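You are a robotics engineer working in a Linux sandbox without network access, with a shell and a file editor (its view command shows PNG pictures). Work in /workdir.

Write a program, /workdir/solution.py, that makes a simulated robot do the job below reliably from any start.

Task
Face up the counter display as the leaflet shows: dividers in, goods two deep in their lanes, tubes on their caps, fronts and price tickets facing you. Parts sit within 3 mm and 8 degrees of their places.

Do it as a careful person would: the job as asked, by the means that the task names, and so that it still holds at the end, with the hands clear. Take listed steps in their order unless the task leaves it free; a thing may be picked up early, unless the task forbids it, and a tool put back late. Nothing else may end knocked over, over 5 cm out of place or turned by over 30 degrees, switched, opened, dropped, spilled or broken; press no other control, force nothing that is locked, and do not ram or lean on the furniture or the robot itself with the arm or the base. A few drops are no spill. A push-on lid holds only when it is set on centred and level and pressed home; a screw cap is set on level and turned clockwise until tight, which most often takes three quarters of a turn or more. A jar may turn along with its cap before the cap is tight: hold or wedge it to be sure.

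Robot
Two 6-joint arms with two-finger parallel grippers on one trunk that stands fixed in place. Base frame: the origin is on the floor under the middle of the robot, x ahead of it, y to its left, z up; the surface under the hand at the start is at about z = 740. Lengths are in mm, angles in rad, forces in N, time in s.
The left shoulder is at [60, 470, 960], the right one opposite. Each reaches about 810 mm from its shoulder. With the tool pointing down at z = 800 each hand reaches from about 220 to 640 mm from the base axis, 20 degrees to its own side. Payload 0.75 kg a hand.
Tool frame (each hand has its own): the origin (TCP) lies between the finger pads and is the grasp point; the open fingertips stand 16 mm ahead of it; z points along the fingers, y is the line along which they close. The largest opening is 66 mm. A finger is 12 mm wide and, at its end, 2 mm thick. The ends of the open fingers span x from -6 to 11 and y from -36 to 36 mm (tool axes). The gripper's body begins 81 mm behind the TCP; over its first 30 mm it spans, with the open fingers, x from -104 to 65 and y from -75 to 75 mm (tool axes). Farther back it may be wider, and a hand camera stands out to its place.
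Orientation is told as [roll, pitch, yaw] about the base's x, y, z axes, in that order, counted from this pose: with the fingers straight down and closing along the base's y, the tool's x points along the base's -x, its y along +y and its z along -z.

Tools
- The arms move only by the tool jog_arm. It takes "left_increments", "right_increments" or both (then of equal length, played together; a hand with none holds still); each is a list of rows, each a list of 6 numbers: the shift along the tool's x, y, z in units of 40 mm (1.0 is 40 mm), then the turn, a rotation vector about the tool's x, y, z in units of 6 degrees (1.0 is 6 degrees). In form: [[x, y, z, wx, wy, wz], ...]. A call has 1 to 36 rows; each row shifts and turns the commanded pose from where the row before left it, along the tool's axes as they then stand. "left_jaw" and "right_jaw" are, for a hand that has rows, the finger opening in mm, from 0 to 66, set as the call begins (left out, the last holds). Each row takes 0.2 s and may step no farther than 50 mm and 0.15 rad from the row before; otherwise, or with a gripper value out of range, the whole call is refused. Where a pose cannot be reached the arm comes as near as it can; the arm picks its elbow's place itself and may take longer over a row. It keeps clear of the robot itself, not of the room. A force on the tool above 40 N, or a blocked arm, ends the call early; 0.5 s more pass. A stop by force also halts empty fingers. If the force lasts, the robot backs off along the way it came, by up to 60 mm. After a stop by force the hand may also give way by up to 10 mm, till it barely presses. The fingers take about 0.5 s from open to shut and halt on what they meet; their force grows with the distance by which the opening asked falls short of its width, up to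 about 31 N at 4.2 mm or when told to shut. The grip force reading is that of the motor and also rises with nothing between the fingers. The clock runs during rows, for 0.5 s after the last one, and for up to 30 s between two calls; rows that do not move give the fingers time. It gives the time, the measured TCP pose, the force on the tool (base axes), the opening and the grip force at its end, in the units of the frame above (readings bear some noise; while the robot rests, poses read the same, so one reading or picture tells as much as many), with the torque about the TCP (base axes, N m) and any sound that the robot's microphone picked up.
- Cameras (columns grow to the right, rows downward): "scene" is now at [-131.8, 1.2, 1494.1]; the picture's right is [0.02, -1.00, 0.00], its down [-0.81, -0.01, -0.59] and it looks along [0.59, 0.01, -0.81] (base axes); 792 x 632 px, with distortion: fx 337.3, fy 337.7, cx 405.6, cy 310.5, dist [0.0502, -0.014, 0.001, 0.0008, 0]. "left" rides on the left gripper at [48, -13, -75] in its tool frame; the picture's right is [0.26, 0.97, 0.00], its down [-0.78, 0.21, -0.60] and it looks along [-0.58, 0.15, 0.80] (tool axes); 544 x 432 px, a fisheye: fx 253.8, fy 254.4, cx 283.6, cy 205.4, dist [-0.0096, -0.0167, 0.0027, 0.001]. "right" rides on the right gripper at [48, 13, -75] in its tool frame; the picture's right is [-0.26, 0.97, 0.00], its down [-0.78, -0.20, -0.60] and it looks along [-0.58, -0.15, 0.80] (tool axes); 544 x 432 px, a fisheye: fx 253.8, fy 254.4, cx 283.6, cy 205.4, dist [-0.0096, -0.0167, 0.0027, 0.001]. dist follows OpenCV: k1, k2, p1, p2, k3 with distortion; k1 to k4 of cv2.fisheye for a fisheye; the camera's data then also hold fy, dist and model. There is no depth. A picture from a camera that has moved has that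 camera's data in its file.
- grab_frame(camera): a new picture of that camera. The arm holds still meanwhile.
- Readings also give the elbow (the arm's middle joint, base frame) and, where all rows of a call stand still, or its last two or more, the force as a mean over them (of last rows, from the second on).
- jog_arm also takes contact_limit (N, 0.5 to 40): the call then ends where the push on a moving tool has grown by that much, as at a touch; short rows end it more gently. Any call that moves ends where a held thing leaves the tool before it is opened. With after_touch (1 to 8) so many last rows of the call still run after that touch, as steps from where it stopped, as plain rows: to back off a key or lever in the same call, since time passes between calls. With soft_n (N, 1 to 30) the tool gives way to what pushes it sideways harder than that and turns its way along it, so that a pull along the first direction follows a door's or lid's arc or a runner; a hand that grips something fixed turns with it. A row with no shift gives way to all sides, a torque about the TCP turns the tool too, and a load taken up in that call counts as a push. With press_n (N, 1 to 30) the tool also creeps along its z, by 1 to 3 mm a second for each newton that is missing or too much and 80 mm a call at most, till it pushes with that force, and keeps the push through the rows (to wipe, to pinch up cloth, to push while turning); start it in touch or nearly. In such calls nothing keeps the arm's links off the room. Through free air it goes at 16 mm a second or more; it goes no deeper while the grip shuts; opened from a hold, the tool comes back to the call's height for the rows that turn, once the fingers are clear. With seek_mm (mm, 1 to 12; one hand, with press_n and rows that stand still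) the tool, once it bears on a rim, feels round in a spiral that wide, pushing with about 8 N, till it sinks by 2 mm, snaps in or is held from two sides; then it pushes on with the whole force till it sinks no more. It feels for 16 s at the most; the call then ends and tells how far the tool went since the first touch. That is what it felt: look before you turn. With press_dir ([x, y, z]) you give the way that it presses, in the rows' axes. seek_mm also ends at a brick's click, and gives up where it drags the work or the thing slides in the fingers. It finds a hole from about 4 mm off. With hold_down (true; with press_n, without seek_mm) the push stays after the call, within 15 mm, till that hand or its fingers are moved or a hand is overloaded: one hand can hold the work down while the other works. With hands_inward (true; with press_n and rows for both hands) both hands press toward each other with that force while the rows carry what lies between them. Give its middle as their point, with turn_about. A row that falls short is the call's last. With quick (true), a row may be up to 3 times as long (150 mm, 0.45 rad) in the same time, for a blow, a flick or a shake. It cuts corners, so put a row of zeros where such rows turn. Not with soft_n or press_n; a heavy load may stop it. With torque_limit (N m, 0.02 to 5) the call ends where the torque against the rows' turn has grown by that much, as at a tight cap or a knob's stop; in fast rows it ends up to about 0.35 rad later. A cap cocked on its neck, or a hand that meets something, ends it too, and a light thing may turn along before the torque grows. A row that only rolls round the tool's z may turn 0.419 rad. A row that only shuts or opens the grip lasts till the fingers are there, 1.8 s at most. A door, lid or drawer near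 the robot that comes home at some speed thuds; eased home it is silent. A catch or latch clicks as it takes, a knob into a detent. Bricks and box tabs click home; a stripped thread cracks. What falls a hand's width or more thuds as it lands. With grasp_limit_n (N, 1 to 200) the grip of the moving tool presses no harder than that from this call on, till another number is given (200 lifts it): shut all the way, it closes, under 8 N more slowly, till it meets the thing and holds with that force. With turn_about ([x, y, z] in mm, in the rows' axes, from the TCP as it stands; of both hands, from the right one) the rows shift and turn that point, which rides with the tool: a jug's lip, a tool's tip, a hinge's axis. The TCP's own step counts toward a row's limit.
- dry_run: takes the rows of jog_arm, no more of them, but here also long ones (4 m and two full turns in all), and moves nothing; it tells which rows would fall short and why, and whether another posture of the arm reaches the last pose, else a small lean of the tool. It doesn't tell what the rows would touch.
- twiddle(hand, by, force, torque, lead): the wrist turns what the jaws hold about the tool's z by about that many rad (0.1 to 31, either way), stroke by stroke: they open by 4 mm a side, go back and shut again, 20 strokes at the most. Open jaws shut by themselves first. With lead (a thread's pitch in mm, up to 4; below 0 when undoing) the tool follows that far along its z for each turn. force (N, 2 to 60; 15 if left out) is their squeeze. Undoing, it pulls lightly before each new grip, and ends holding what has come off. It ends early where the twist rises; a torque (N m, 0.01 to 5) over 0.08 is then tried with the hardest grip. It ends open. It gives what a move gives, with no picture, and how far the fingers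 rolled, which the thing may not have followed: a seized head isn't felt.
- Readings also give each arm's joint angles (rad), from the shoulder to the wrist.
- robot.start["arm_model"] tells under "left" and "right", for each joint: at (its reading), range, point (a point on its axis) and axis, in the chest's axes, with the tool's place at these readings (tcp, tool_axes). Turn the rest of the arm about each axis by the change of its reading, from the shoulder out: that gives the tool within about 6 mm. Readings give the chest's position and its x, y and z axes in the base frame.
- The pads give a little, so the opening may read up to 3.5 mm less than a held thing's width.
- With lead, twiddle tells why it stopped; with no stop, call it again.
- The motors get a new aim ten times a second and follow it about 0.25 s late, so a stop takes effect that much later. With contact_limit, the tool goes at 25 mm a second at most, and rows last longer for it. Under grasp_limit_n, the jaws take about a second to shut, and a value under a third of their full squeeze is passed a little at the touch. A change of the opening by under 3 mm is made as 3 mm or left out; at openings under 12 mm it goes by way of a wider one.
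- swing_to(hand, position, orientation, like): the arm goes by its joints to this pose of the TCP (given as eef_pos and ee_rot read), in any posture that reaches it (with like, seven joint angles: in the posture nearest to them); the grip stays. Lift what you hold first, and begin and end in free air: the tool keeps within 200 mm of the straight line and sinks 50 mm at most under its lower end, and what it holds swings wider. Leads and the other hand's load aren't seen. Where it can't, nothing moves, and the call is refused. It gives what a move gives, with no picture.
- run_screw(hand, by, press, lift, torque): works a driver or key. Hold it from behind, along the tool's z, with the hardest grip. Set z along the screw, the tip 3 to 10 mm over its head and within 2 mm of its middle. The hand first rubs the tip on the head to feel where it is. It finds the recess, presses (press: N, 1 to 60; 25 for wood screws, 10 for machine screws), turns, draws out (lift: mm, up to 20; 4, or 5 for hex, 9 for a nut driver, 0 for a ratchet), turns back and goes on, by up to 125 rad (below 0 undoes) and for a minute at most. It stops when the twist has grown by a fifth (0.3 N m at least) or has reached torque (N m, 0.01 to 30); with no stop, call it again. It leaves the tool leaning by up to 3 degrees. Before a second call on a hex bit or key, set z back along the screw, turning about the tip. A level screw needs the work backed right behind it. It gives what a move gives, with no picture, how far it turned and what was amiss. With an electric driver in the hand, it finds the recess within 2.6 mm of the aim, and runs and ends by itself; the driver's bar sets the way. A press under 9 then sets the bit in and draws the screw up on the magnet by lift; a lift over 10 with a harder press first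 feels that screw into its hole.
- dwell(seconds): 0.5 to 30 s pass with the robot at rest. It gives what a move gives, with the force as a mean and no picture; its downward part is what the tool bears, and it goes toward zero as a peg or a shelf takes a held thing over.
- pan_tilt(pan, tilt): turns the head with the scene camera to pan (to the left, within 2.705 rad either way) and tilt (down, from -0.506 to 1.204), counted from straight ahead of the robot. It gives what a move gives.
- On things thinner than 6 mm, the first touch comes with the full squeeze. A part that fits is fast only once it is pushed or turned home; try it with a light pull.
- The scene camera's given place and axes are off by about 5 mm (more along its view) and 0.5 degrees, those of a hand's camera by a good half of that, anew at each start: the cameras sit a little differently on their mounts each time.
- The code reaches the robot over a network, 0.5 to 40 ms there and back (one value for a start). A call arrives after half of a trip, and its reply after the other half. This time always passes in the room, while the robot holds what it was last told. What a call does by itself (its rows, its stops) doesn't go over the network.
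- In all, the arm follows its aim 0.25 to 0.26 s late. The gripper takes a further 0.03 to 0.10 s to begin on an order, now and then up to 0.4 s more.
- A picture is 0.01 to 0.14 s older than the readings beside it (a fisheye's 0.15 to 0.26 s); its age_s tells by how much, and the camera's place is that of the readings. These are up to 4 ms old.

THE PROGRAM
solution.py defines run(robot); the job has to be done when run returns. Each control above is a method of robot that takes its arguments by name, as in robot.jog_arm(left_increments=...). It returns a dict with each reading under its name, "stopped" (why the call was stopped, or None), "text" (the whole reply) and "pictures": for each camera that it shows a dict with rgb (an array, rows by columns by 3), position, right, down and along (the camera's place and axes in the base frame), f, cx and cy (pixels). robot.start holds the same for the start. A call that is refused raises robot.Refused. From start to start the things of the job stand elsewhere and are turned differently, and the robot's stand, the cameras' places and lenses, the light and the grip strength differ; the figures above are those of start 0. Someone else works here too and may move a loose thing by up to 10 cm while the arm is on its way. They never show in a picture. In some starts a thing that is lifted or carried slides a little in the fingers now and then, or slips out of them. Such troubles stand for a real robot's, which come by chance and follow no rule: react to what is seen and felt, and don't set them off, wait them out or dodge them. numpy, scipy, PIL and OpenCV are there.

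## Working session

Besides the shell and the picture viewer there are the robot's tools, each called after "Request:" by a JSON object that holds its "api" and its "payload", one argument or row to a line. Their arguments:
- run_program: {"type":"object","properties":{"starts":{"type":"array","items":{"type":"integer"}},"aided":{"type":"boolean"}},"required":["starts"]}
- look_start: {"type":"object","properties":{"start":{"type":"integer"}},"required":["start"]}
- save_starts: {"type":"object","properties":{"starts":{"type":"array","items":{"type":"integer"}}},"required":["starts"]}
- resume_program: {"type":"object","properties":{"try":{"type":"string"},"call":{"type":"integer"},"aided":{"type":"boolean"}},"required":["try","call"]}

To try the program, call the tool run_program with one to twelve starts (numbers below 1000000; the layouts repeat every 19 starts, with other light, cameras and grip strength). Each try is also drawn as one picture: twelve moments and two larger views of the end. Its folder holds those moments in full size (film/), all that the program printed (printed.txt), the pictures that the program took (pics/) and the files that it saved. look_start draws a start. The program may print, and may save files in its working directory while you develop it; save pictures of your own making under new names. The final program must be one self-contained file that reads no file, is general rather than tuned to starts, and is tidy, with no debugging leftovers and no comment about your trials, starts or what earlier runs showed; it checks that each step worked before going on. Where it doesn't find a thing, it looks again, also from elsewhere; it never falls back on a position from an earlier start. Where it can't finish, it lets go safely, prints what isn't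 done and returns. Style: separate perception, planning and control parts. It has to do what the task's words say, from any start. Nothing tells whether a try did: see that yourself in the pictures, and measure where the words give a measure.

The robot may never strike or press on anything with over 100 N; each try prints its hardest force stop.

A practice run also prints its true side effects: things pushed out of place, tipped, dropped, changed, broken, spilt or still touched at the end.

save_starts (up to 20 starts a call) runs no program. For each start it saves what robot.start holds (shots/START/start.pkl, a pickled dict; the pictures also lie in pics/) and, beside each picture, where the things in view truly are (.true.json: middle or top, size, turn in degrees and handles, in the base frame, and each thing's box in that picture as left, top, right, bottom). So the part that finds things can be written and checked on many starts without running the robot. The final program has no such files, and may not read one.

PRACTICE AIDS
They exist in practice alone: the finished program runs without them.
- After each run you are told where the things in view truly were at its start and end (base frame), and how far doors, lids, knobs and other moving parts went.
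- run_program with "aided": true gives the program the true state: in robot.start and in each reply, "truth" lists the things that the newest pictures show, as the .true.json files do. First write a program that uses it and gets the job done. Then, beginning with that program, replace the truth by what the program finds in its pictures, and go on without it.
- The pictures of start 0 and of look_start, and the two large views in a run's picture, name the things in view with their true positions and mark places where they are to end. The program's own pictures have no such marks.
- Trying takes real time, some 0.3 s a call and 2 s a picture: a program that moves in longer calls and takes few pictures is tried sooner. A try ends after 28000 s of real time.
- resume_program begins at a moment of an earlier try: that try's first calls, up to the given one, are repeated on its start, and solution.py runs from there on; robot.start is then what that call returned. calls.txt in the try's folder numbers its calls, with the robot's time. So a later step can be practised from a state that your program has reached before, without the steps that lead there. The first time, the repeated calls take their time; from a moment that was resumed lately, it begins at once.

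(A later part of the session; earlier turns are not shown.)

```bash
cd /workdir && cat src/b_things.py src/c_vision.py
```

```text
# ======================================================================
# Models: the display and the things that go into it
# ======================================================================
# The display's frame lies on the table under the middle of the ticket rack, x toward the back.
# A thing's frame lies in the middle of its foot, and its front faces -x.

DECK_Z, GROOVE_Z, SLOT_Z = 30.0, 20.0, 18.0
RACK_TOP, RACK_Z = 16.0, 4.0
SLOT_X, GROOVE_X, FRONT_ROW_X, BACK_ROW_X = 81.5, 168.0, 136.8, 193.7
LANE_Y = (120.0, 40.0, -40.0, -120.0)
GROOVE_Y = (80.0, 0.0, -80.0)
RACK_Y = (127.5, 42.5, -42.5, -127.5)
TABLE_X, TABLE_Y = (-128.0, 620.0), (-650.0, 650.0)


def slotted(xs, half_width, zs, colour, slot_xs, slot_ys, half_length):
    """A plate with a row of slots through it."""
    cuts = sorted([-half_width, half_width] + [y + s * half_length for y in slot_ys for s in (-1, 1)])
    return ([block(ends, (-half_width, half_width), zs, colour) for ends in zip(xs, slot_xs)]
            + [block(slot_xs, ys, zs, colour) for ys in zip(cuts[::2], cuts[1::2])])


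def display_shape():
    deck, wall, rack, width = (200, 206, 218), (175, 182, 198), (120, 127, 140), (-165.8, 165.8)
    solids = slotted((106.5, 227.8), 165.8, (0, 29.7), deck, (111.0, 224.0), GROOVE_Y, 9.25)
    solids += slotted((72.2, 106.5), 165.8, (0, 29.7), deck, (77.9, 85.1), LANE_Y, 36.3)
    solids += slotted((-13.9, 13.9), 170.4, (0, 15.9), rack, (-4.5, 4.5), RACK_Y, 37.3)
    solids += [block((109, 226), (-100, 100), (0, 19.6), (165, 168, 176)),
               block((76, 88), (-160, 160), (0, SLOT_Z), (140, 142, 150), False),
               block((-12.2, 12.2), (-192.7, 192.7), (0, 1.5), rack)]
    walls = [block((227.8, 232.7), width, (0, 99.0), wall), block((105.5, 108.25), width, (29.7, 44.9), (180, 212, 225))]
    walls += [block((108.25, 227.8), (162.3 * side, 165.8 * side), (29.7, 74.2), wall) for side in (-1, 1)]
    for y, ink in zip(LANE_Y, [(330, 160, 85), (75, 100, 230), (285, 288, 285), (90, 190, 110)]):
        solids += [block((227.5, 227.8), (y - 37, y + 37), (74.4, 94.5), ink),
                   block((72.0, 72.2), (y - 37, y + 37), (4.8, 24.8), 0.8 * np.array(ink))]
    hull = [block((72.2, 232.7), width, (0, DECK_Z)), block((-14, 14), (-171, 171), (0, RACK_TOP)),
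            block((-13, 13), (-194, 194), (0, 3)), block((165, 191), (-190, 190), (0, 3))]
    return Shape(solids + walls, hull + walls)


DISPLAY = display_shape()
TABLE = Shape([block(TABLE_X, TABLE_Y, (-40, 0), TABLE_COLOUR, False)])


def rectangle(half_width, low, high):
    return np.array([(-half_width, low), (half_width, low), (half_width, high), (-half_width, high)], float)


def ellipse(half_width, low, high, count=32):
    angle = np.arange(count) * 2 * np.pi / count
    return np.c_[half_width * np.cos(angle), (low + high) / 2 + (high - low) / 2 * np.sin(angle)]


def lotus(half_width, low, high):
    half = np.array([(0, 0.04), (0.4, 0), (0.7, 0.08), (0.9, 0.27), (1, 0.52), (0.68, 0.55), (0.62, 0.86), (0.24, 0.78)])
    return np.vstack([half, [(0, 1)], half[:0:-1] * [-1, 1]]) * [half_width, high - low] + [0, low]


def painter(colour, front, back):
    """A colour function from a ground colour and each face's prints, as (outline in y and z, ink)."""
    sheets = np.full((2, 840, 320, 3), colour, np.float32)
    for sheet, prints in zip(sheets, (front, back)):
        for outline, ink in prints:
            cv2.fillPoly(sheet, [np.rint((outline + [40, 0]) * 4).astype(np.int32)], tuple(map(float, ink)))

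    def paint(points):
        column, row = np.clip(np.rint((points[:, 1:] + [40, 0]) * 4), 0, [319, 839]).astype(int).T
        return sheets[(points[:, 0] > 0).astype(int), row, column]
    return paint


def printed_line(outline, depth):
    """A closed outline in y and z laid on the surface x = depth(y, z)."""
    ends = zip(outline, np.roll(outline, -1, 0))
    flat = np.vstack([np.linspace(a, b, 2 + int(np.linalg.norm(b - a) / 6))[:-1] for a, b in ends] + [outline[:1]])
    return np.c_[np.broadcast_to(depth(*flat.T), len(flat)), flat]


def tube_section(z, width, height):
    """Half the width and half the thickness of a tube at a height."""
    rise = np.clip((z - 24) / (height - 31), 0, 1)
    return 22 + (width / 2 - 22) * rise ** 1.08, 22 - 21 * rise ** 1.85


def tube_shape(width, height, colour, cap, accent, label):
    def rings(levels, count):
        angle = np.arange(count) * 2 * np.pi / count
        wide, thick = tube_section(np.array(levels)[:, None], width, height)
        return np.stack(np.broadcast_arrays(thick * np.cos(angle), wide * np.sin(angle), np.c_[levels]), -1).reshape(-1, 3)

    def depth(y, z):
        wide, thick = tube_section(z, width, height)
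        return thick * np.sqrt(np.maximum(1 - (y / wide) ** 2, 0))

    def up(*parts):
        return 24 + (height - 24) * np.array(parts)

    band = (rectangle(40, 0, *up(0.098)), accent)
    oval, leaf = ellipse(0.345 * width, *up(0.276, 0.746)), lotus(0.106 * (height - 24), *up(0.752, 0.885))
    panel, code = rectangle(width / 3, *up(0.115, 0.905)), rectangle(14, *up(0.15, 0.25))
    paint = painter(colour, [band, (ellipse(0.345 * width + 0.6, *up(0.272, 0.75)), accent), (oval, label), (leaf, accent)],
                    [band, (panel, label), (code, (170, 170, 170))])
    crimp = corners((-1.2, 1.2), (-width / 2, width / 2), (height - 7, height))
    solids = [Solid(np.vstack([rings([0.0], 24) * [0.97, 0.97, 1], rings([2.0, 24.0], 24)]), cap),
              Solid(rings(np.linspace(24, height - 7, 8), 24), paint),
              Solid(np.vstack([crimp, corners((-1.2, 1.2), (-20, 20), (height - 40,))]), colour)]
    hull = Solid(np.vstack([rings(np.r_[0, up(0.2, 0.5, 0.75)], 12) * [1.04, 1.01, 1], crimp]))
    marks = [printed_line(outline, lambda y, z: -depth(y, z)) for outline in (oval, leaf)]
    marks += [printed_line(outline, depth) for outline in (panel, code)]
    return Shape(solids, [hull], marks)


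def box_shape():
    leaf, code = lotus(18.5, 68, 93), rectangle(18, 14, 35)
    paint = painter((100, 168, 106), [(leaf, (185, 225, 175))], [(code, (175, 175, 165))])
    marks = [printed_line(leaf, lambda y, z: -22), printed_line(code, lambda y, z: 22)]
    return Shape([block((-22, 22), (-25, 25), (0, 135), paint)], marks=marks)


def divider_shape():
    blade = [(end * (43.5 + 11.5 * np.cos(a)), y, 43.5 + 11.5 * np.sin(a))
             for end in (1, -1) for a in np.linspace(0, np.pi / 2, 5) for y in (-1.9, 1.9)]
    colour = (60, 60, 58)
    return Shape([block((-55, 55), (-7.9, 7.9), (0, 10), colour),
                  Solid(np.vstack([blade, corners((-55, 55), (-1.9, 1.9), (4,))]), colour)])


def ticket_shape(colour):
    screen = rectangle(29, 16, 44)
    return Shape([block((-2.5, 2.5), (-35, 35), (0, 52), painter(colour, [(screen, (225, 222, 195))], []))],
                 marks=[printed_line(screen, lambda y, z: -2.5)])


@dataclass
class Grasp:
    """A tool pose in a thing's frame, with the finger gap around the thing and on it."""
    pose: np.ndarray
    gap: float
    width: float
    cost: float


def grasps_at(point, azimuths, tilts, gap, width, cost=0.0):
    """Grasps with the fingers closing level; the tool leans toward an azimuth, camera uppermost."""
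    return [Grasp(pose(turn_z(a * DEG) @ turn_y(-t * DEG) @ turn_x(np.pi), point), gap, width,
                  cost + (t < 0) * 0.4 + abs(wrap(a, 90)) / 15)
            for a in azimuths for t in tilts]


def tube_grasps(width, height):
    across = 2 * tube_section(92, width, height)[0]
    return (grasps_at((0, 0, 92), (0, 180, 12, -12, 168, 192), (56, 62, 68, 75, 82), WIDE_OPEN, across)
            + grasps_at((0, 0, height + 1), (90, -90), (-25, -12, 0, 12, 25), 28, 3, 0.2)
            + grasps_at((0, 0, height - 6), (90, -90), (38, 50, 62, 74, 86), 28, 3, 0.6))


def box_grasps():
    tilts = (-25, -12, 0, 12, 25, 38, 50, 62, 74, 86)
    return (grasps_at((0, 0, 116), (0, 180), tilts, WIDE_OPEN, 50) + grasps_at((0, 0, 116), (90, -90), tilts, 62, 44, 0.2))


def divider_grasps():
    return [g for x in (0, -25, 25) for g in grasps_at((x, 0, 47), (0, 180), (-20, 0, 15, 30, 42, 54), 28, 3.8, abs(x) / 40)]


def ticket_grasps():
    return [g for y in (0, -18, 18) for g in grasps_at((0, y, 50), (90, -90), (-20, 0, 15, 30, 42, 54, 66), 22, 5, abs(y) / 30)]


@dataclass(eq=False)
class Kind:
    """A sort of thing: its looks, how to take it, its mass in kg and the turn after which it looks the same."""
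    name: str
    shape: Shape
    grasps: list
    mass: float
    period: float = 2 * np.pi

    @cached_property
    def cloud(self):
        return Cloud(np.vstack([solid.surface(7) for solid in self.shape.hull.solids]))

    @cached_property
    def tools(self):
        return np.array([grasp.pose for grasp in self.grasps])


def tube(name, width, height, mass, *colours):
    return Kind(f"{name} tube", tube_shape(width, height, *colours), tube_grasps(width, height), mass)


DIVIDER = Kind("lane divider", divider_shape(), divider_grasps(), 0.03, np.pi)
GOODS = (tube("orange", 67, 190, 0.1, (330, 155, 55), (100, 120, 95), (95, 125, 98), (310, 295, 260)),
         tube("navy", 70, 200, 0.1, (65, 82, 135), (190, 135, 110), (240, 175, 150), (280, 277, 268)),
         tube("white", 66, 170, 0.1, (270, 274, 258), (120, 93, 72), (122, 175, 110), (240, 260, 222)),
         Kind("green serum box", box_shape(), box_grasps(), 0.1))
TICKETS = tuple(Kind(f"{name} price ticket", ticket_shape(colour), ticket_grasps(), 0.02) for name, colour in
                [("orange", (290, 140, 65)), ("blue", (60, 80, 190)), ("white", (250, 250, 240)), ("green", (85, 160, 95))])


@dataclass(eq=False)
class Place:
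    """Where a kind of thing belongs, in which step, from how high it is lowered there and how deep it sinks."""
    name: str
    kind: Kind
    local: np.ndarray
    step: int
    lift: float
    depth: float = 0.0


PLACES = ([Place(f"groove {n}", DIVIDER, standing(GROOVE_X, y, GROOVE_Z), 1, 38, DECK_Z - GROOVE_Z) for n, y in enumerate(GROOVE_Y, 1)]
          + [Place(f"{row} of lane {n}", kind, standing(x, y, DECK_Z), step, 56)
             for row, x, step in (("back", BACK_ROW_X, 2), ("front", FRONT_ROW_X, 3))
             for n, (kind, y) in enumerate(zip(GOODS, LANE_Y), 1)]
          + [Place(f"slot {n}", kind, standing(SLOT_X, y, SLOT_Z), 4, 30, DECK_Z - SLOT_Z) for n, (kind, y) in enumerate(zip(TICKETS, LANE_Y), 1)])


@dataclass(eq=False)
class Thing(Body):
    """One of the things of the job; place is set once it has been put there."""
    kind: Kind = None
    place: Place = None
    missing: bool = False


# ======================================================================
# Perception: cameras and edge tracking
# ======================================================================

MODEL_ERROR = 0.4
OPPONENT = np.array([[1 / 3, 1 / 3, 1 / 3], [1.0, -1.0, 0.0], [0.6, 0.6, -1.2]], np.float32)


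class View:
    """A picture with its lens and the pose of its camera."""

    def __init__(self, picture):
        self.rgb = picture["rgb"].astype(np.float32)
        self.fisheye = picture["model"] == "fisheye"
        self.focal = np.array([picture["f"], picture["fy"]])
        self.middle = np.array([picture["cx"], picture["cy"]])
        self.dist = np.array(picture["dist"], float)
        u, _, vt = np.linalg.svd(np.c_[picture["right"], picture["down"], picture["along"]])
        self.pose = pose(u @ vt, picture["position"])
        self.gain = np.ones(3)

    def distort(self, xy):
        k, r2 = self.dist, np.sum(xy * xy, -1, keepdims=True)
        if self.fisheye:
            return xy * (1 + r2 * (k[0] + r2 * (k[1] + r2 * (k[2] + r2 * k[3]))))
        r2 = np.minimum(r2, 3.0)
        cross = 2 * xy[..., :1] * xy[..., 1:]
        return (xy * (1 + r2 * (k[0] + r2 * (k[1] + r2 * k[4])))
                + cross * k[[2, 3]] + (r2 + 2 * xy * xy) * k[[3, 2]])

    def pixels(self, points, camera=None):
        camera = self.pose if camera is None else camera
        local = (np.asarray(points, float) - camera[:3, 3]) @ camera[:3, :3]
        if self.fisheye:
            r = np.linalg.norm(local[..., :2], axis=-1, keepdims=True) + 1e-9
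            xy = local[..., :2] / r * np.arctan2(r, local[..., 2:])
        else:
            xy = local[..., :2] / np.maximum(local[..., 2:], 1.0)
        return self.distort(xy) * self.focal + self.middle

    def rays(self, pixels):
        seen = (np.asarray(pixels, float) - self.middle) / self.focal
        xy = seen.copy()
        for _ in range(6):
            xy += seen - self.distort(xy)
        if self.fisheye:
            r = np.linalg.norm(xy, axis=-1, keepdims=True) + 1e-9
            local = np.concatenate([xy / r * np.sin(r), np.cos(r)], -1)
        else:
            local = unit(np.concatenate([xy, np.ones_like(xy[..., :1])], -1))
        return local @ self.pose[:3, :3].T

    def on_level(self, pixels, z):
        rays, eye = self.rays(pixels), self.pose[:3, 3]
        return eye + rays * ((z - eye[2]) / np.minimum(rays[..., 2], -1e-3))[..., None]

    def shows(self, pixels, margin=4):
        size = np.array(self.rgb.shape[1::-1]) - 1
        inside = np.all((pixels > margin) & (pixels < size - margin), -1)
        if self.fisheye:
            inside &= np.linalg.norm(pixels - self.middle, axis=-1) < IMAGE_CIRCLE - margin
        return inside

    def sample(self, pixels):
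        """Balanced colours at any array of pixel positions."""
        flat = np.asarray(pixels, np.float32).reshape(len(pixels), -1, 2)
        parts = [cv2.remap(self.rgb, flat[i:i + 30000], None, cv2.INTER_LINEAR, borderMode=cv2.BORDER_REPLICATE)
                 for i in range(0, len(flat), 30000)]
        return np.concatenate(parts).reshape(np.shape(pixels)[:-1] + (3,)) * self.gain.astype(np.float32)

    def grid(self, step):
        rows, columns = np.mgrid[step // 2:self.rgb.shape[0]:step, step // 2:self.rgb.shape[1]:step]
        return np.stack([columns, rows], -1).astype(float)


def render(view, bodies, pixels):
    """Depth, expected colour and body index (-1 for none) at a list of pixels."""
    rays, eye = view.rays(pixels), view.pose[:3, 3]
    depth, colour = np.full(len(rays), np.inf), np.tile(WALL_COLOUR, (len(rays), 1))
    owner = np.full(len(rays), -1)
    for index, body in enumerate(bodies):
        rotation = body.pose[:3, :3]
        found, paint, normal = body.shape.cast((eye - body.pose[:3, 3]) @ rotation, rays @ rotation)
        nearer = found < depth
        light = 0.6 + 0.4 * np.clip(normal[nearer] @ rotation[2], -0.5, 1)
        depth[nearer], colour[nearer], owner[nearer] = found[nearer], paint[nearer] * light[:, None], index
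    return depth, colour, owner


def balance(view, bodies):
    """Set the view's colour gains so that its light surfaces look as the models say."""
    pixels = view.grid(16).reshape(-1, 2)
    pixels = pixels[view.shows(pixels)]
    _, expected, owner = render(view, bodies, pixels)
    view.gain = np.ones(3)
    seen = view.sample(pixels) + 1
    light = (owner >= 0) & (expected.min(1) > 150) & (seen.min(1) > 50)
    if light.sum() > 8:
        view.gain = np.median(expected[light] / seen[light], 0)


@dataclass
class Edges:
    """Points on a body's visible edges, with the colour step expected across each."""
    body: Body
    points: np.ndarray
    pixels: np.ndarray
    normals: np.ndarray
    steps: np.ndarray
    noise: np.ndarray
    found: np.ndarray = None
    weight: np.ndarray = None


def expected_edges(view, body, bodies, spacing=5.0):
    """Sample the edges of one body that the view should show among all the bodies."""
    eye = transform(inverse(body.pose), view.pose[:3, 3])
    ends = np.vstack([body.shape.marks] + [s.points[s.outline(eye)] for s in body.shape.solids if s.tracked])
    length = np.linalg.norm(np.diff(view.pixels(transform(body.pose, ends)), axis=1)[:, 0], axis=1)
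    count = np.diff(np.floor(np.cumsum(np.r_[0, np.minimum(length, 700)]) / spacing)).astype(int)
    edge = np.repeat(np.arange(len(ends)), count)
    part = (np.arange(len(edge)) - np.repeat(np.cumsum(count) - count, count) + 0.5) / count[edge]
    run = ends[edge, 1] - ends[edge, 0]
    points = ends[edge, 0] + run * part[:, None]
    pixels = view.pixels(transform(body.pose, points))
    along = unit(view.pixels(transform(body.pose, points + 0.1 * unit(run))) - pixels)
    normals = along[:, ::-1] * [-1, 1]
    index = np.flatnonzero(view.shows(pixels, 6))
    probes = pixels[index] + np.array([-1.2, 1.2, -0.05, 0.05])[:, None, None] * normals[index]
    depth, colour, _ = render(view, bodies, probes.reshape(-1, 2))
    depth, colour = depth.reshape(4, -1), colour.reshape(4, -1, 3) @ OPPONENT.T
    distance = np.linalg.norm(points[index] - eye, axis=1)
    steps = colour[1] - colour[0]
    crisp = (np.linalg.norm(colour[3] - colour[2], axis=1) > 8) | (edge[index] < len(body.shape.marks))
    good = (crisp & (depth[2:].max(0) > distance - 0.8) & (depth[:2].min(0) > distance - 25)
            & (np.linalg.norm(steps, axis=1) > 10))
    index = index[good]
    noise = np.hypot(1.0, MODEL_ERROR * view.focal[0] / distance[good])
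    return Edges(body, points[index], pixels[index], normals[index], steps[good], noise)


def edge_response(view, edges, reach):
    """Offsets across the edges, and at each the strength of a colour step of the expected kind."""
    offsets = np.arange(-int(2 * reach) - 3, int(2 * reach) + 4) / 2
    across = edges.pixels[:, None] + offsets[:, None] * edges.normals[:, None]
    along = edges.normals[:, None, ::-1] * [1, -1]
    profile = sum(view.sample(across + t * along) for t in (-2, -1, 0, 1, 2)) @ OPPONENT.T / 5
    step = profile[:, 4:] - profile[:, :-4]
    wanted = np.broadcast_to(edges.steps[:, None], step.shape).copy()
    unsure = np.abs(edges.steps[:, 0]) < 0.5 * np.linalg.norm(edges.steps[:, 1:], axis=1) + 30
    wanted[unsure, :, 0] = np.sign(step[unsure, :, 0]) * np.maximum(np.abs(wanted[unsure, :, 0]), 20)
    return offsets[2:-2], np.maximum(np.sum(step * unit(wanted), -1), 0)


def match_edges(view, edges, reach):
    """Find for each edge point the likeliest colour step within its reach."""
    if not len(edges.points):
        edges.found, edges.weight = edges.pixels, np.zeros(0)
        return
    offsets, strength = edge_response(view, edges, reach.max())
    inner = strength[:, 1:-1]
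    enough = 0.35 * np.linalg.norm(edges.steps, axis=1, keepdims=True) + 6
    peak = (inner >= strength[:, :-2]) & (inner > strength[:, 2:])
    far = np.abs(offsets[1:-1]) / reach[:, None]
    merit = peak * (far <= 1) * np.tanh(inner / enough) * np.exp(-0.5 * far ** 2)
    best, rows = merit.argmax(1) + 1, np.arange(len(merit))
    before, top, after = (strength[rows, best + k] for k in (-1, 0, 1))
    fine = np.clip(0.25 * (after - before) / (2 * top - before - after + 1e-6), -0.25, 0.25)
    edges.found = edges.pixels + (offsets[best] + fine)[:, None] * edges.normals
    edges.weight = (merit.max(1) > 0) * np.clip((top - 4) / enough[:, 0], 0, 1)


def best_shift(view, edge_sets, reach):
    """The shift in the picture that lays the expected edges best on real ones."""
    shifts = np.stack(np.meshgrid(*[np.arange(-reach, reach + 1, 2.0)] * 2), -1).reshape(-1, 2)
    smooth = cv2.GaussianBlur(view.rgb * view.gain.astype(np.float32), (0, 0), 1.5) @ OPPONENT.T
    slopes = np.dstack([cv2.Sobel(smooth, -1, 1, 0), cv2.Sobel(smooth, -1, 0, 1)]) / 2
    pixels, normals, steps = (np.vstack([getattr(e, k) for e in edge_sets]) for k in ("pixels", "normals", "steps"))
    if not len(pixels):
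        return np.zeros(2)
    keep = slice(None, None, 1 + len(pixels) // 300)
    pixels, normals, steps = pixels[keep], normals[keep], steps[keep]
    at = np.clip(np.rint(pixels[:, None] + shifts), 0, np.array(view.rgb.shape[1::-1]) - 1).astype(int)
    filters = (normals[:, :, None] * unit(steps)[:, None, :]).reshape(-1, 6).astype(np.float32)
    strength = np.einsum("nsk,nk->ns", slopes[at[..., 1], at[..., 0]], filters)
    size = np.linalg.norm(steps, axis=1, keepdims=True)
    merit = (np.clip(strength / (0.4 * size + 10), -0.3, 1) * np.minimum(size, 60)).sum(0)
    return shifts[np.argmax(merit * (1 - 0.15 * np.sum(shifts ** 2, 1) / reach ** 2))]


@dataclass
class Fit:
    """What an alignment found: its unknowns, their covariance and how well each body fits."""
    x: np.ndarray
    covariance: np.ndarray
    support: dict
    count: dict


def align(sightings, place, covariance, search=0, doubts=(2.0, 1.0, 0.5, 0.2, 0.0)):
    """Fit unknowns x, of mean zero and the given covariance, so that the models' edges lie on the pictures'.

    sightings: (view, bodies to track, all bodies in that view) for each picture.
    place(x) sets the poses of the views and bodies. Each round looks for edges within so many standard
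    deviations as its doubt says. With search, a shift of up to so many pixels is sought first.
    """
    prior, probe = np.linalg.inv(covariance), 1e-3 * np.sqrt(np.diag(covariance))
    x = np.zeros(len(prior))

    def across(values):
        place(values)
        return np.concatenate([np.sum(view.pixels(transform(e.body.pose, e.points)) * e.normals, 1) for view, e in sets])

    for doubt in ((None,) if search else ()) + tuple(doubts):
        place(x)
        sets = [(view, expected_edges(view, body, bodies)) for view, tracked, bodies in sightings for body in tracked]
        ends = np.cumsum([len(e.points) for _, e in sets])[:-1]
        here = across(x)
        slopes = np.stack([(across(x + p * d) - here) / p for p, d in zip(probe, np.eye(len(x)))], 1)
        noise = np.concatenate([e.noise for _, e in sets])
        if doubt is None:
            reach = np.full(len(noise), 10.0)
            for view, _, _ in sightings:
                own = [e for v, e in sets if v is view]
                shift = best_shift(view, own, search)
                for edges in own:
                    edges.found, edges.weight = edges.pixels + shift, np.ones(len(edges.pixels))
        else:
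            reach = 2 * noise + doubt * np.minimum(np.sqrt(np.sum(slopes @ covariance * slopes, 1)), 12)
            for (view, edges), part in zip(sets, np.split(reach, ends)):
                match_edges(view, edges, part)
        weight = np.concatenate([e.weight for _, e in sets])
        error = here - np.concatenate([np.sum(e.found * e.normals, 1) for _, e in sets])
        for width in (0.8, 0.6, 0.45, 0.35, 0.3):
            trust = weight / (1 + (error / (width * reach)) ** 2) ** 2 / (0.6 * reach) ** 2
            information = slopes.T @ (slopes * trust[:, None]) + prior
            step = -np.linalg.solve(information, slopes.T @ (trust * error) + prior @ x)
            x, error = x + step, error + slopes @ step
    place(x)
    support, count = {}, {}
    for (_, edges), good in zip(sets, np.split(weight * (np.abs(error) < 1.2 * noise), ends)):
        support[edges.body] = support.get(edges.body, 0) + good.sum()
        count[edges.body] = count.get(edges.body, 0) + len(good)
    return Fit(x, np.linalg.inv(information), {b: support[b] / max(count[b], 1) for b in count}, count)
```

```bash
cd /workdir && cat src/d_belief.py src/e_paths.py src/f_plans.py
```

```text
# ======================================================================
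# Perception: what is where
# ======================================================================

RESTING = np.array([1, 1, 0.02, 0.0003, 0.0003, 0.015])
FREE = np.array([1, 1, 1, 0.015, 0.015, 0.015])
PICTURE_NOISE = np.array([0.12, 0.12, 0.12, 0.001, 0.001, 0.001])


class Belief:
    """A Kalman filter over all that is uncertain. Each owner keeps its own mean and is nudged from here."""

    def __init__(self):
        self.rows, self.covariance = {}, np.zeros((0, 0))

    def reset(self, owner, spread):
        if owner not in self.rows:
            self.rows[owner] = len(self.covariance) + np.arange(len(spread))
            self.covariance = np.pad(self.covariance, (0, len(spread)))
        self.loosen(owner, spread, np.zeros(len(spread)))

    def loosen(self, owner, spread, keep=None):
        rows = self.rows[owner]
        if keep is not None:
            self.covariance[rows] *= keep[:, None]
            self.covariance[:, rows] *= keep
        self.covariance[rows, rows] += np.square(spread)

    def project(self, slopes):
        """The map from the state to the owners' pose errors, and their covariance as one picture sees them."""
        projection = np.zeros((6 * len(slopes), len(self.covariance)))
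        for index, (owner, slope) in enumerate(slopes.items()):
            projection[6 * index:6 * index + 6, self.rows[owner]] = slope
        return projection, projection @ self.covariance @ projection.T + np.diag(np.tile(PICTURE_NOISE ** 2, len(slopes)))

    def absorb(self, projection, before, fit):
        gain = np.linalg.solve(before, projection @ self.covariance).T
        self.covariance -= gain @ (before - fit.covariance) @ gain.T
        self.covariance = (self.covariance + self.covariance.T) / 2
        step = gain @ fit.x
        for owner, rows in self.rows.items():
            owner.nudge(step[rows])


class HandSense:
    """Where a hand and its camera truly are: the motors' readings plus errors learned from pictures.

    The errors are the joints' zeros, their bending under load, a shift and turn of the tool, a shift and
    tilt of the shoulder, and a passing part that is forgotten as the arm moves.
    """
    DOUBT = np.r_[0.012, 0.012, 0.018, 0.04, 0.03, 0.05, 0.001, 0.005, 0.006, 0.006, [1.0] * 3, [0.004] * 3,
                  [2.5] * 3, [0.002] * 2, 0.0015, 0.0015, 0.002, 0.003, 0.003, 0.003]

    def __init__(self, hand, belief):
        self.name, self.model, self.belief = hand, Kinematics(hand), belief
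        self.errors, self.payload = np.zeros(len(self.DOUBT)), 0.0
        self.motors = self.last_seen = np.zeros(6)
        self.body = Body(hand_shape(WIDE_OPEN), pose())
        self.mount = pose()
        belief.reset(self, self.DOUBT)

    def effects(self, q):
        """How each error shows in the joint angles."""
        tool, slope, none = self.model.tool(q), self.model.jacobian(q), np.zeros((3, 3))
        tilts = np.vstack([np.cross(np.eye(3)[:2], tool[:3, 3] - self.model.shoulder).T, np.eye(3)[:, :2]])
        twists = np.c_[np.block([[tool[:3, :3], none], [none, tool[:3, :3]]]), np.eye(6)[:, :3], tilts]
        weighted = slope.T * [1, 1, 1, 4e4, 4e4, 4e4]
        return np.c_[np.eye(6), np.diag(self.model.torques(q, self.payload))[:, 1:5],
                     np.linalg.solve(weighted @ slope + 30 * np.eye(6), weighted @ twists), np.eye(6)]

    def motors_for(self, q):
        """The readings at which the arm truly has a posture."""
        return q - self.effects(q) @ self.errors

    def update(self):
        self.q = self.motors
        for _ in range(2):
            self.q = self.motors + self.q - self.motors_for(self.q)
        self.body.local = self.model.tool(self.q)

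    def nudge(self, step):
        self.errors += step
        self.update()

    def age(self):
        """Forget the passing errors as far as the arm has moved since its last picture."""
        keep = np.ones(len(self.DOUBT))
        keep[-6:] = 0.97 * np.exp(-np.linalg.norm(self.motors - self.last_seen) / 0.6)
        self.belief.loosen(self, self.DOUBT * np.sqrt(1.00002 - keep ** 2), keep)
        self.last_seen = self.motors
        self.nudge(self.errors * (keep - 1))

    def slope(self):
        return self.model.jacobian(self.q) @ self.effects(self.q)

    def find_mount(self, picture, reading):
        """Place the camera on the hand by the open fingers in its picture."""
        view, fingers = View(picture), Body(hand_shape(WIDE_OPEN), pose())
        view.gain = np.full(3, 190 / np.percentile(view.rgb, 85))
        told = inverse(reading) @ view.pose

        def place(x):
            view.pose = nudged(told, x)
        align([(view, [fingers], [fingers])], place, np.diag(np.repeat([2.0, 0.003], 3) ** 2), 0, (2, 1.5, 1, 0.5, 0.2, 0))
        self.mount = view.pose


class HeadSense:
    """Where the scene camera truly is."""
    name, mount = "scene", pose()

    def __init__(self, picture, belief):
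        self.body = Body(Shape([block((-1, 1), (-1, 1), (-9, -8), BLACK, False)]), View(picture).pose)
        self.nudge = self.body.nudge
        belief.reset(self, np.repeat([5.0, 0.009], 3))

    def age(self):
        pass

    @staticmethod
    def slope():
        return np.eye(6)


class Scene:
    """The display, the things and the rest of the table as the pictures have shown them."""

    def __init__(self):
        self.belief = Belief()
        self.display = Body(DISPLAY, pose())
        self.table = Body(TABLE, pose(), self.display)
        self.things, self.backdrop = [], []

    def bodies(self, but=()):
        return [b for b in [self.display, self.table] + self.backdrop + [t for t in self.things if not t.missing] if b not in but]

    def where(self, place):
        return self.display.pose @ place.local

    def offset(self, thing, place):
        """How far a thing's foot is from a place, and by which angle it is turned or tilted against it."""
        off = inverse(self.where(place)) @ thing.pose
        return np.linalg.norm(off[:3, 3]), max(abs(wrap(yaw_of(off), thing.kind.period)), tilt_of(off))

    def add(self, kind, at, spread):
        self.things.append(Thing(kind.shape, at, kind=kind))
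        self.belief.reset(self.things[-1], spread)
        return self.things[-1]

    def fit(self, sense, view, tracked, bodies, search):
        """Align a picture with the models; the scene itself stays as it is."""
        movers = [sense.body] + tracked
        origins = [body.local for body in movers]
        projection, covariance = self.belief.project({sense: sense.slope(), **{body: np.eye(6) for body in tracked}})

        def place(x):
            for body, origin, step in zip(movers, origins, x.reshape(-1, 6)):
                body.local = nudged(origin, step)
            view.pose = sense.body.pose @ sense.mount
        fit = align([(view, tracked, bodies)], place, covariance, search, (1, 0.6, 0.3, 0.15, 0, 0) if search else (2.2, 1, 0.4, 0, 0))
        place(0 * fit.x)
        return projection, covariance, fit

    def observe(self, sense, view, others=(), reach=430):
        """Learn from a picture. Gives for each body that should show clearly whether it does."""
        sense.age()
        view.pose = sense.body.pose @ sense.mount
        bodies = self.bodies() + [sense.body, *others]
        balance(view, bodies)
        near = [b for b in [self.display] + self.things
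                if b in bodies and np.linalg.norm(b.centre - view.pose[:3, 3]) < reach + b.shape.radius]
        tracked = [b for b in near if len(expected_edges(view, b, bodies).points) >= 10]
        for body in tracked:
            if body is not self.display:
                self.belief.loosen(body, 0.15 * (RESTING if body.carrier is None else FREE))
        seen = {}
        while tracked:
            tries = [self.fit(sense, view, tracked, bodies, 0)]
            if overall(tries[0][2]) < 0.6:
                tries.append(self.fit(sense, view, tracked, bodies, 40))
            projection, covariance, fit = max(tries, key=lambda result: overall(result[2]))
            seen.update({b: fit.support[b] for b in tracked if fit.count[b] >= 20})
            if min(fit.support.values()) >= 0.4:
                self.belief.absorb(projection, covariance, fit)
                break
            tracked = [b for b in tracked if fit.support[b] >= 0.4]
        view.pose = sense.body.pose @ sense.mount
        return seen


def overall(fit):
    return sum(fit.support[b] * n for b, n in fit.count.items()) / max(sum(fit.count.values()), 1)


# ======================================================================
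# Planning: paths
# ======================================================================

@dataclass
class Mover:
    """An arm, its finger gap and what it holds, among obstacles."""
    arm: Kinematics
    bodies: list
    gap: float = WIDE_OPEN
    load: Cloud = None
    in_hand: np.ndarray = None

    def clearance(self, q, limit=30.0):
        """The least room that arm, hand and load have in each of a stack of postures, up to a limit."""
        elbow, wrist, tool, _ = self.arm.links(np.atleast_2d(q))
        shoulder = self.arm.shoulder
        balls = np.stack([shoulder + (elbow - shoulder) * t for t in (0.4, 0.6, 0.8, 1)]
                         + [elbow + (wrist - elbow) * t for t in (0.15, 0.3, 0.45, 0.6, 0.75, 0.88, 1)]
                         + [wrist + 40 * tool[:, :3, 2]], 1)
        least = np.full(len(tool), float(limit))
        for body in self.bodies:
            hull = body.shape.hull
            local = transform(inverse(body.pose), balls)
            at, ball = np.nonzero(np.linalg.norm(local - hull.centre, axis=-1) < hull.radius + ARM_RADII + limit)
            if len(at):
                np.minimum.at(least, at, hull.distance(local[at, ball]) - ARM_RADII[ball])
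        parts = [(hand_cloud(self.arm.hand, round(self.gap)), tool)]
        if self.load is not None:
            parts.append((self.load, tool @ self.in_hand))
        for cloud, poses in parts:
            least = np.minimum(least, cloud.clearance(poses, self.bodies + [ROBOT_BASE], limit))
            apart = np.linalg.norm(transform(poses, cloud.centres)[:, :, None] - balls[:, None, :6], axis=-1)
            least = np.minimum(least, (apart - cloud.radii[:, None] - ARM_RADII[:6]).min((1, 2)) + 15)
        return least

    def tilt(self, q):
        return tilt_of(self.arm.tool(q) @ self.in_hand) if self.load is not None else np.zeros(len(q))

    def passable(self, a, b, room, tilt):
        """Whether the straight way between two postures keeps so much room; less will do near its ends."""
        count = 3 + int(np.abs(b - a) @ [35, 35, 25, 12, 18, 9])
        part = np.linspace(0, 1, count)
        way = a + part[:, None] * (b - a)
        if self.tilt(way).max() > tilt:
            return False
        ends = self.clearance(way[[0, -1]], room) - 2
        needed = np.minimum(room - 2, np.minimum(ends[0] + 40 * part, ends[1] + 40 * (1 - part)))
        return all(np.all(self.clearance(way[k::4], room) >= needed[k::4]) for k in (2, 0, 1, 3) if k < count)

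    def waypoints(self, a, b, count, rng):
        """Random postures above the table with the tool turned much as at either end."""
        ends = self.arm.tool(np.array([a, b]))
        mix = rng.random((count, 1))
        places = ends[0, :3, 3] * mix + ends[1, :3, 3] * (1 - mix) + rng.normal(0, 1, (count, 3)) * [90, 90, 0]
        places[:, 2] = rng.uniform(ends[:, 2, 3].min(), 1220, count)
        scale = rng.choice([0.2, 0.8, 2.0], count)
        turns = turn_z(rng.normal(0, scale)) @ turn_y(rng.normal(0, 0.15, count)) @ turn_x(rng.normal(0, 0.15, count))
        q = self.arm.solve(pose(turns @ ends[rng.integers(2, size=count), :3, :3], places)).reshape(-1, 6)
        raised = np.array([a, b])[rng.integers(2, size=count // 5)]
        raised[:, 1:3] += rng.normal((-0.3, 0.1), 0.2, (len(raised), 2))
        q = np.vstack([q, raised])
        return q[self.arm.slack(q) > 0.03]

    def route(self, a, b, rng):
        """Postures to pass on the way from a to b, ending with b; None if none is found."""
        level = self.tilt(np.array([a, b])).max()
        for count, room, tilt in ((0, 28, 0.4), (100, 28, 0.4), (250, 22, 0.7), (400, 14, 1.2)):
            nodes = np.array([a, b])
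            if count:
                more = self.waypoints(a, b, count, rng)
                nodes = np.vstack([nodes, more[(self.clearance(more, room) >= room) & (self.tilt(more) < level + tilt)]])
            cost = np.linalg.norm((nodes[:, None] - nodes) * JOINT_WEIGHT, axis=-1)
            cost, passed = cost + 0.15 * cost ** 2 + 0.3, set()
            for _ in range(1 + count // 2):
                total, before = dijkstra(cost, indices=0, return_predecessors=True)
                if np.isinf(total[1]):
                    break
                chain = [1]
                while chain[0]:
                    chain.insert(0, before[chain[0]])
                for i, j in zip(chain, chain[1:]):
                    if (i, j) not in passed and not self.passable(nodes[i], nodes[j], room, level + tilt):
                        cost[i, j] = cost[j, i] = np.inf
                        break
                    passed.add((i, j))
                else:
                    return nodes[chain[1:]]
        return None


# ======================================================================
# Planning: which hand takes what, how, and by way of which spots
# ======================================================================

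MODELS = tuple(Kinematics(hand) for hand in SIDES)
MARGIN = np.array([0.1, 0.08, 0.17, 0.1, 0.1, 0.1])
STANDOFF, TABLE_LIFT, HOP_COST = 90.0, 30.0, 5.0
GRIP, OUTSIDE, ABOVE, GATE = 0, 4, 6, 8
ANY_THING = Shape([block(TABLE_X, TABLE_Y, (0, 205))])


def stations(tools, lift):
    """Tool poses on the empty hand's way from a grasp (up to OUTSIDE) and on the loaded hand's (up to GATE)."""
    back = np.array([0, 12, 28, 55, STANDOFF, 0, 0, 25, 50])[:, None]
    up = np.array([0, 0, 0, 0, 0, 0.5, 1, 1, 1])[:, None] * lift
    return shifted(tools[..., None, :, :], up * UP - back * tools[..., None, :3, 2])


def reach(tools):
    """Postures for rows of tool poses, by arm and wrist bend, and the strain of each row."""
    q = np.swapaxes(np.stack([model.solve(tools) for model in MODELS]), -2, -3)
    room = np.minimum(q - JOINT_LOW, JOINT_HIGH - q).min(-2) / MARGIN
    room[..., 4] = np.minimum(room[..., 4], np.abs(q[..., 4]).min(-1) / 0.25)
    easy = (room.min(-1) > 1) & (np.ptp(q, axis=-2).max(-1) < 1.2)
    return q, np.where(easy, np.sum(np.maximum(room, 1) ** -2.0, -1), np.inf)


@dataclass
class Access:
    """The postures and cost of taking or leaving a thing at a pose, by arm, grasp and wrist bend."""
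    pose: np.ndarray
    lift: float
    postures: np.ndarray
    costs: np.ndarray


@dataclass
class Hop:
    """One carry of a thing: into its place, or else to a spot on the table; the goal is in the display's frame."""
    thing: Thing
    place: Place
    hand: str
    grasp: Grasp
    source: np.ndarray
    target: np.ndarray
    goal: np.ndarray
    lifts: tuple
    cost: float


class Planner:
    def __init__(self, scene, rng):
        self.scene, self.rng = scene, rng
        self.spot_tables, self.entry_costs = {}, {}

    def access(self, kind, at, lift, bodies):
        q, costs = reach(stations(at @ kind.tools, lift))
        loose = [b for b in bodies if isinstance(b, Thing) and b.place is None]
        fixed = [b for b in bodies if b not in loose]
        gaps = np.array([grasp.gap for grasp in kind.grasps])
        for arm, gap in itertools.product(range(2), set(gaps)):
            grasp, bend = np.nonzero(np.isfinite(costs[arm]) & (gaps == gap)[:, None])
            if not len(grasp):
                continue
            ways = q[arm, grasp, bend]
            room = np.minimum(*[Mover(MODELS[arm], group, gap).clearance(ways.reshape(-1, 6), 20 + more) - more
                                for group, more in ((fixed, 0), (loose, 5))]).reshape(len(ways), -1).min(1)
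            carried = MODELS[arm].tool(ways[:, OUTSIDE + 1:]) @ inverse(kind.tools[grasp, None])
            free = kind.cloud.clearance(carried.reshape(-1, 4, 4), bodies, 5).reshape(len(ways), -1).min(1) > 1.5
            costs[arm, grasp, bend] += np.where(free & (room > 2.5), (7 / np.maximum(room, 1)) ** 2, np.inf)
        return Access(at, lift, q, costs + np.array([grasp.cost for grasp in kind.grasps])[:, None] / 2)

    def spots(self, kind):
        """Upright poses all over the table, and the strain of each by arm and grasp."""
        if kind not in self.spot_tables:
            x, y, yaw = self.rng.uniform((TABLE_X[0] + 45, -560, -np.pi), (300, 560, np.pi), (2500, 3)).T
            poses = self.scene.table.pose @ standing(x, y, 0, yaw)
            poses = poses[(np.abs(poses[:, 1, 3]) < 480) & (self.room_at(kind, poses, [self.scene.display]) > 12)]
            tools = stations(poses[:, None] @ kind.tools, TABLE_LIFT)[:, :, [GRIP, OUTSIDE, GATE]]
            strain = np.concatenate([reach(part)[1].min(-1) for part in np.array_split(tools, 12)], 1)
            self.spot_tables[kind] = poses, np.moveaxis(strain, 0, 1) + [grasp.cost / 2 for grasp in kind.grasps]
        return self.spot_tables[kind]

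    def room_at(self, kind, poses, bodies):
        """How far a thing standing at each pose would be from other bodies and from the table's edge."""
        inside = transform(inverse(self.scene.table.pose) @ poses, kind.shape.hull.points)
        edge = np.minimum(inside[..., 0] - TABLE_X[0], TABLE_Y[1] - np.abs(inside[..., 1])).min(1)
        return np.minimum(edge, kind.cloud.clearance(poses, [b for b in bodies if b is not self.scene.table], 70))

    def hop(self, thing, place, source, target, onward=0.0):
        """The best single carry between two accesses."""
        way = source.postures[:, :, :, None, GATE] - target.postures[:, :, None, :, GATE]
        costs = (source.costs[..., None] + target.costs[:, :, None]
                 + 0.25 * np.nan_to_num(np.linalg.norm(way * JOINT_WEIGHT, axis=-1)))
        arm, grasp, first, second = np.unravel_index(np.argmin(costs), costs.shape)
        if np.isinf(costs.min()):
            return None
        return Hop(thing, place, MODELS[arm].hand, thing.kind.grasps[grasp], source.postures[arm, grasp, first],
                   target.postures[arm, grasp, second], inverse(self.scene.display.pose) @ target.pose,
                   (source.lift, target.lift), costs.min() + onward)

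    def relay(self, thing, source, finish, bodies, allowed=None):
        """The first hop of the cheapest chain of spots. finish: the last hop's cost by arm and grasp.

        With allowed, a mask of spots, the thing is only to be set aside on one of them.
        """
        poses, strain = self.spots(thing.kind)
        room = self.room_at(thing.kind, poses, bodies)
        crowding = np.where(room > 14, (25 / np.maximum(room, 1)) ** 2, np.inf)
        walk = np.linalg.norm(poses[:, :3, 3] - source.pose[:3, 3], axis=1) / 400
        strain, start, checked = strain.copy(), source.costs.min(-1), {}
        for _ in range(60):
            last = (strain + finish).min((1, 2)) + crowding
            middle = strain + last[:, None, None] + HOP_COST
            before = (strain + middle.min(0)).min((1, 2)) + crowding
            onward = np.minimum(last, before)
            if allowed is not None:
                onward = np.where(allowed, crowding + 0.3 * np.minimum(onward, 20), np.inf)
            total = (strain + start).min((1, 2)) + onward + walk
            chain = [np.argmin(total)]
            if np.isinf(total[chain[0]]):
                return None
            if allowed is None and before[chain[0]] < last[chain[0]]:
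                chain.append(np.argmin((middle + strain[chain[0]]).min((1, 2))))
            unchecked = [spot for spot in chain if spot not in checked]
            if not unchecked:
                return self.hop(thing, None, source, checked[chain[0]], onward[chain[0]] + HOP_COST)
            checked[unchecked[0]] = self.access(thing.kind, poses[unchecked[0]], TABLE_LIFT, bodies)
            strain[unchecked[0]] = checked[unchecked[0]].costs.min(-1)
        return None

    def entries(self, place, bodies):
        """The accesses to a place: one for each way round that the thing may sit."""
        at = self.scene.where(place)
        return [self.access(place.kind, at @ standing(0, 0, 0, yaw), place.lift, bodies)
                for yaw in np.arange(0, 2 * np.pi - 0.1, place.kind.period)]

    def exit(self, thing, bodies):
        lift = 56.0 if DISPLAY.hull.distance(transform(inverse(self.scene.display.pose), thing.pose[:3, 3])) < 3 else TABLE_LIFT
        return self.access(thing.kind, thing.pose, lift, bodies)

    def outlook(self, filled, waiting):
        """The least cost of entering all waiting places, in the best order, once others are filled."""
        costs = []
        for place in waiting:
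            beside = frozenset(p for p in filled if np.linalg.norm(p.local[:2, 3] - place.local[:2, 3]) < 125)
            if (place, beside) not in self.entry_costs:
                bodies = [self.scene.display, *self.scene.backdrop] + [Body(p.kind.shape, self.scene.where(p)) for p in beside]
                self.entry_costs[place, beside] = min(entry.costs.min(initial=30) for entry in self.entries(place, bodies))
            costs.append(self.entry_costs[place, beside] + self.outlook(filled | {place}, waiting - {place}))
        return min(costs, default=0.0)

    def first_hops(self, jobs, ignored=()):
        """For pairs of a thing and a place, the first hop of a way that brings it there; cheapest first."""
        filled, waiting = {thing.place for thing in self.scene.things} - {None}, {place for _, place in jobs}
        hops, others = [], []
        for thing, place in jobs:
            bodies = self.scene.bodies(but=(thing, *ignored))
            source, targets = self.exit(thing, bodies), self.entries(place, bodies)
            later = self.outlook(filled | {place}, waiting - {place})
            hops += filter(None, (self.hop(thing, place, source, target, later) for target in targets))
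            finish = np.min([target.costs.min(-1) for target in targets], 0) + later
            if np.isfinite(finish.min()) and np.isfinite(source.costs.min()):
                others.append((source.costs.min() + finish.min(), thing, source, finish, bodies))
        for least, *job in sorted(others, key=lambda job: job[0]):
            if least + HOP_COST + 2 < min((hop.cost for hop in hops), default=np.inf):
                hops += filter(None, [self.relay(*job)])
        return sorted(hops, key=lambda hop: hop.cost)

    def vantage(self, sense, point, near, distance=280.0, azimuth=None):
        """A posture close to another from which the hand's camera sees a point, above all things."""
        count = 3000
        around = self.rng.uniform(-np.pi, np.pi, count) if azimuth is None else self.rng.normal(azimuth, 0.25, count)
        tilt, far = self.rng.uniform(0, 0.95, count), self.rng.uniform(0.75, 1.7, count) * distance
        sight = turn_z(around) @ turn_y(np.pi - tilt) @ turn_z(self.rng.uniform(-np.pi, np.pi, count))
        cameras = pose(sight @ turn_x(self.rng.uniform(-0.35, 0.05, count)), point - far[:, None] * sight[..., 2])
        q = sense.model.solve(cameras @ inverse(sense.mount))
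        cost = np.linalg.norm((q - near) * JOINT_WEIGHT, axis=-1) + 2 * np.abs(far / distance - 1)[:, None]
        usable = (sense.model.slack(q) > 0.12) & (np.abs(q[..., 4]) > 0.3)
        q = q[usable][np.argsort(cost[usable])]
        mover = Mover(sense.model, self.scene.backdrop + [Body(ANY_THING, self.scene.table.pose)])
        for part in np.array_split(q, 1 + len(q) // 100):
            free = part[mover.clearance(part, 25) >= 25] if len(part) else part
            if len(free):
                return free[0]
        return None
```

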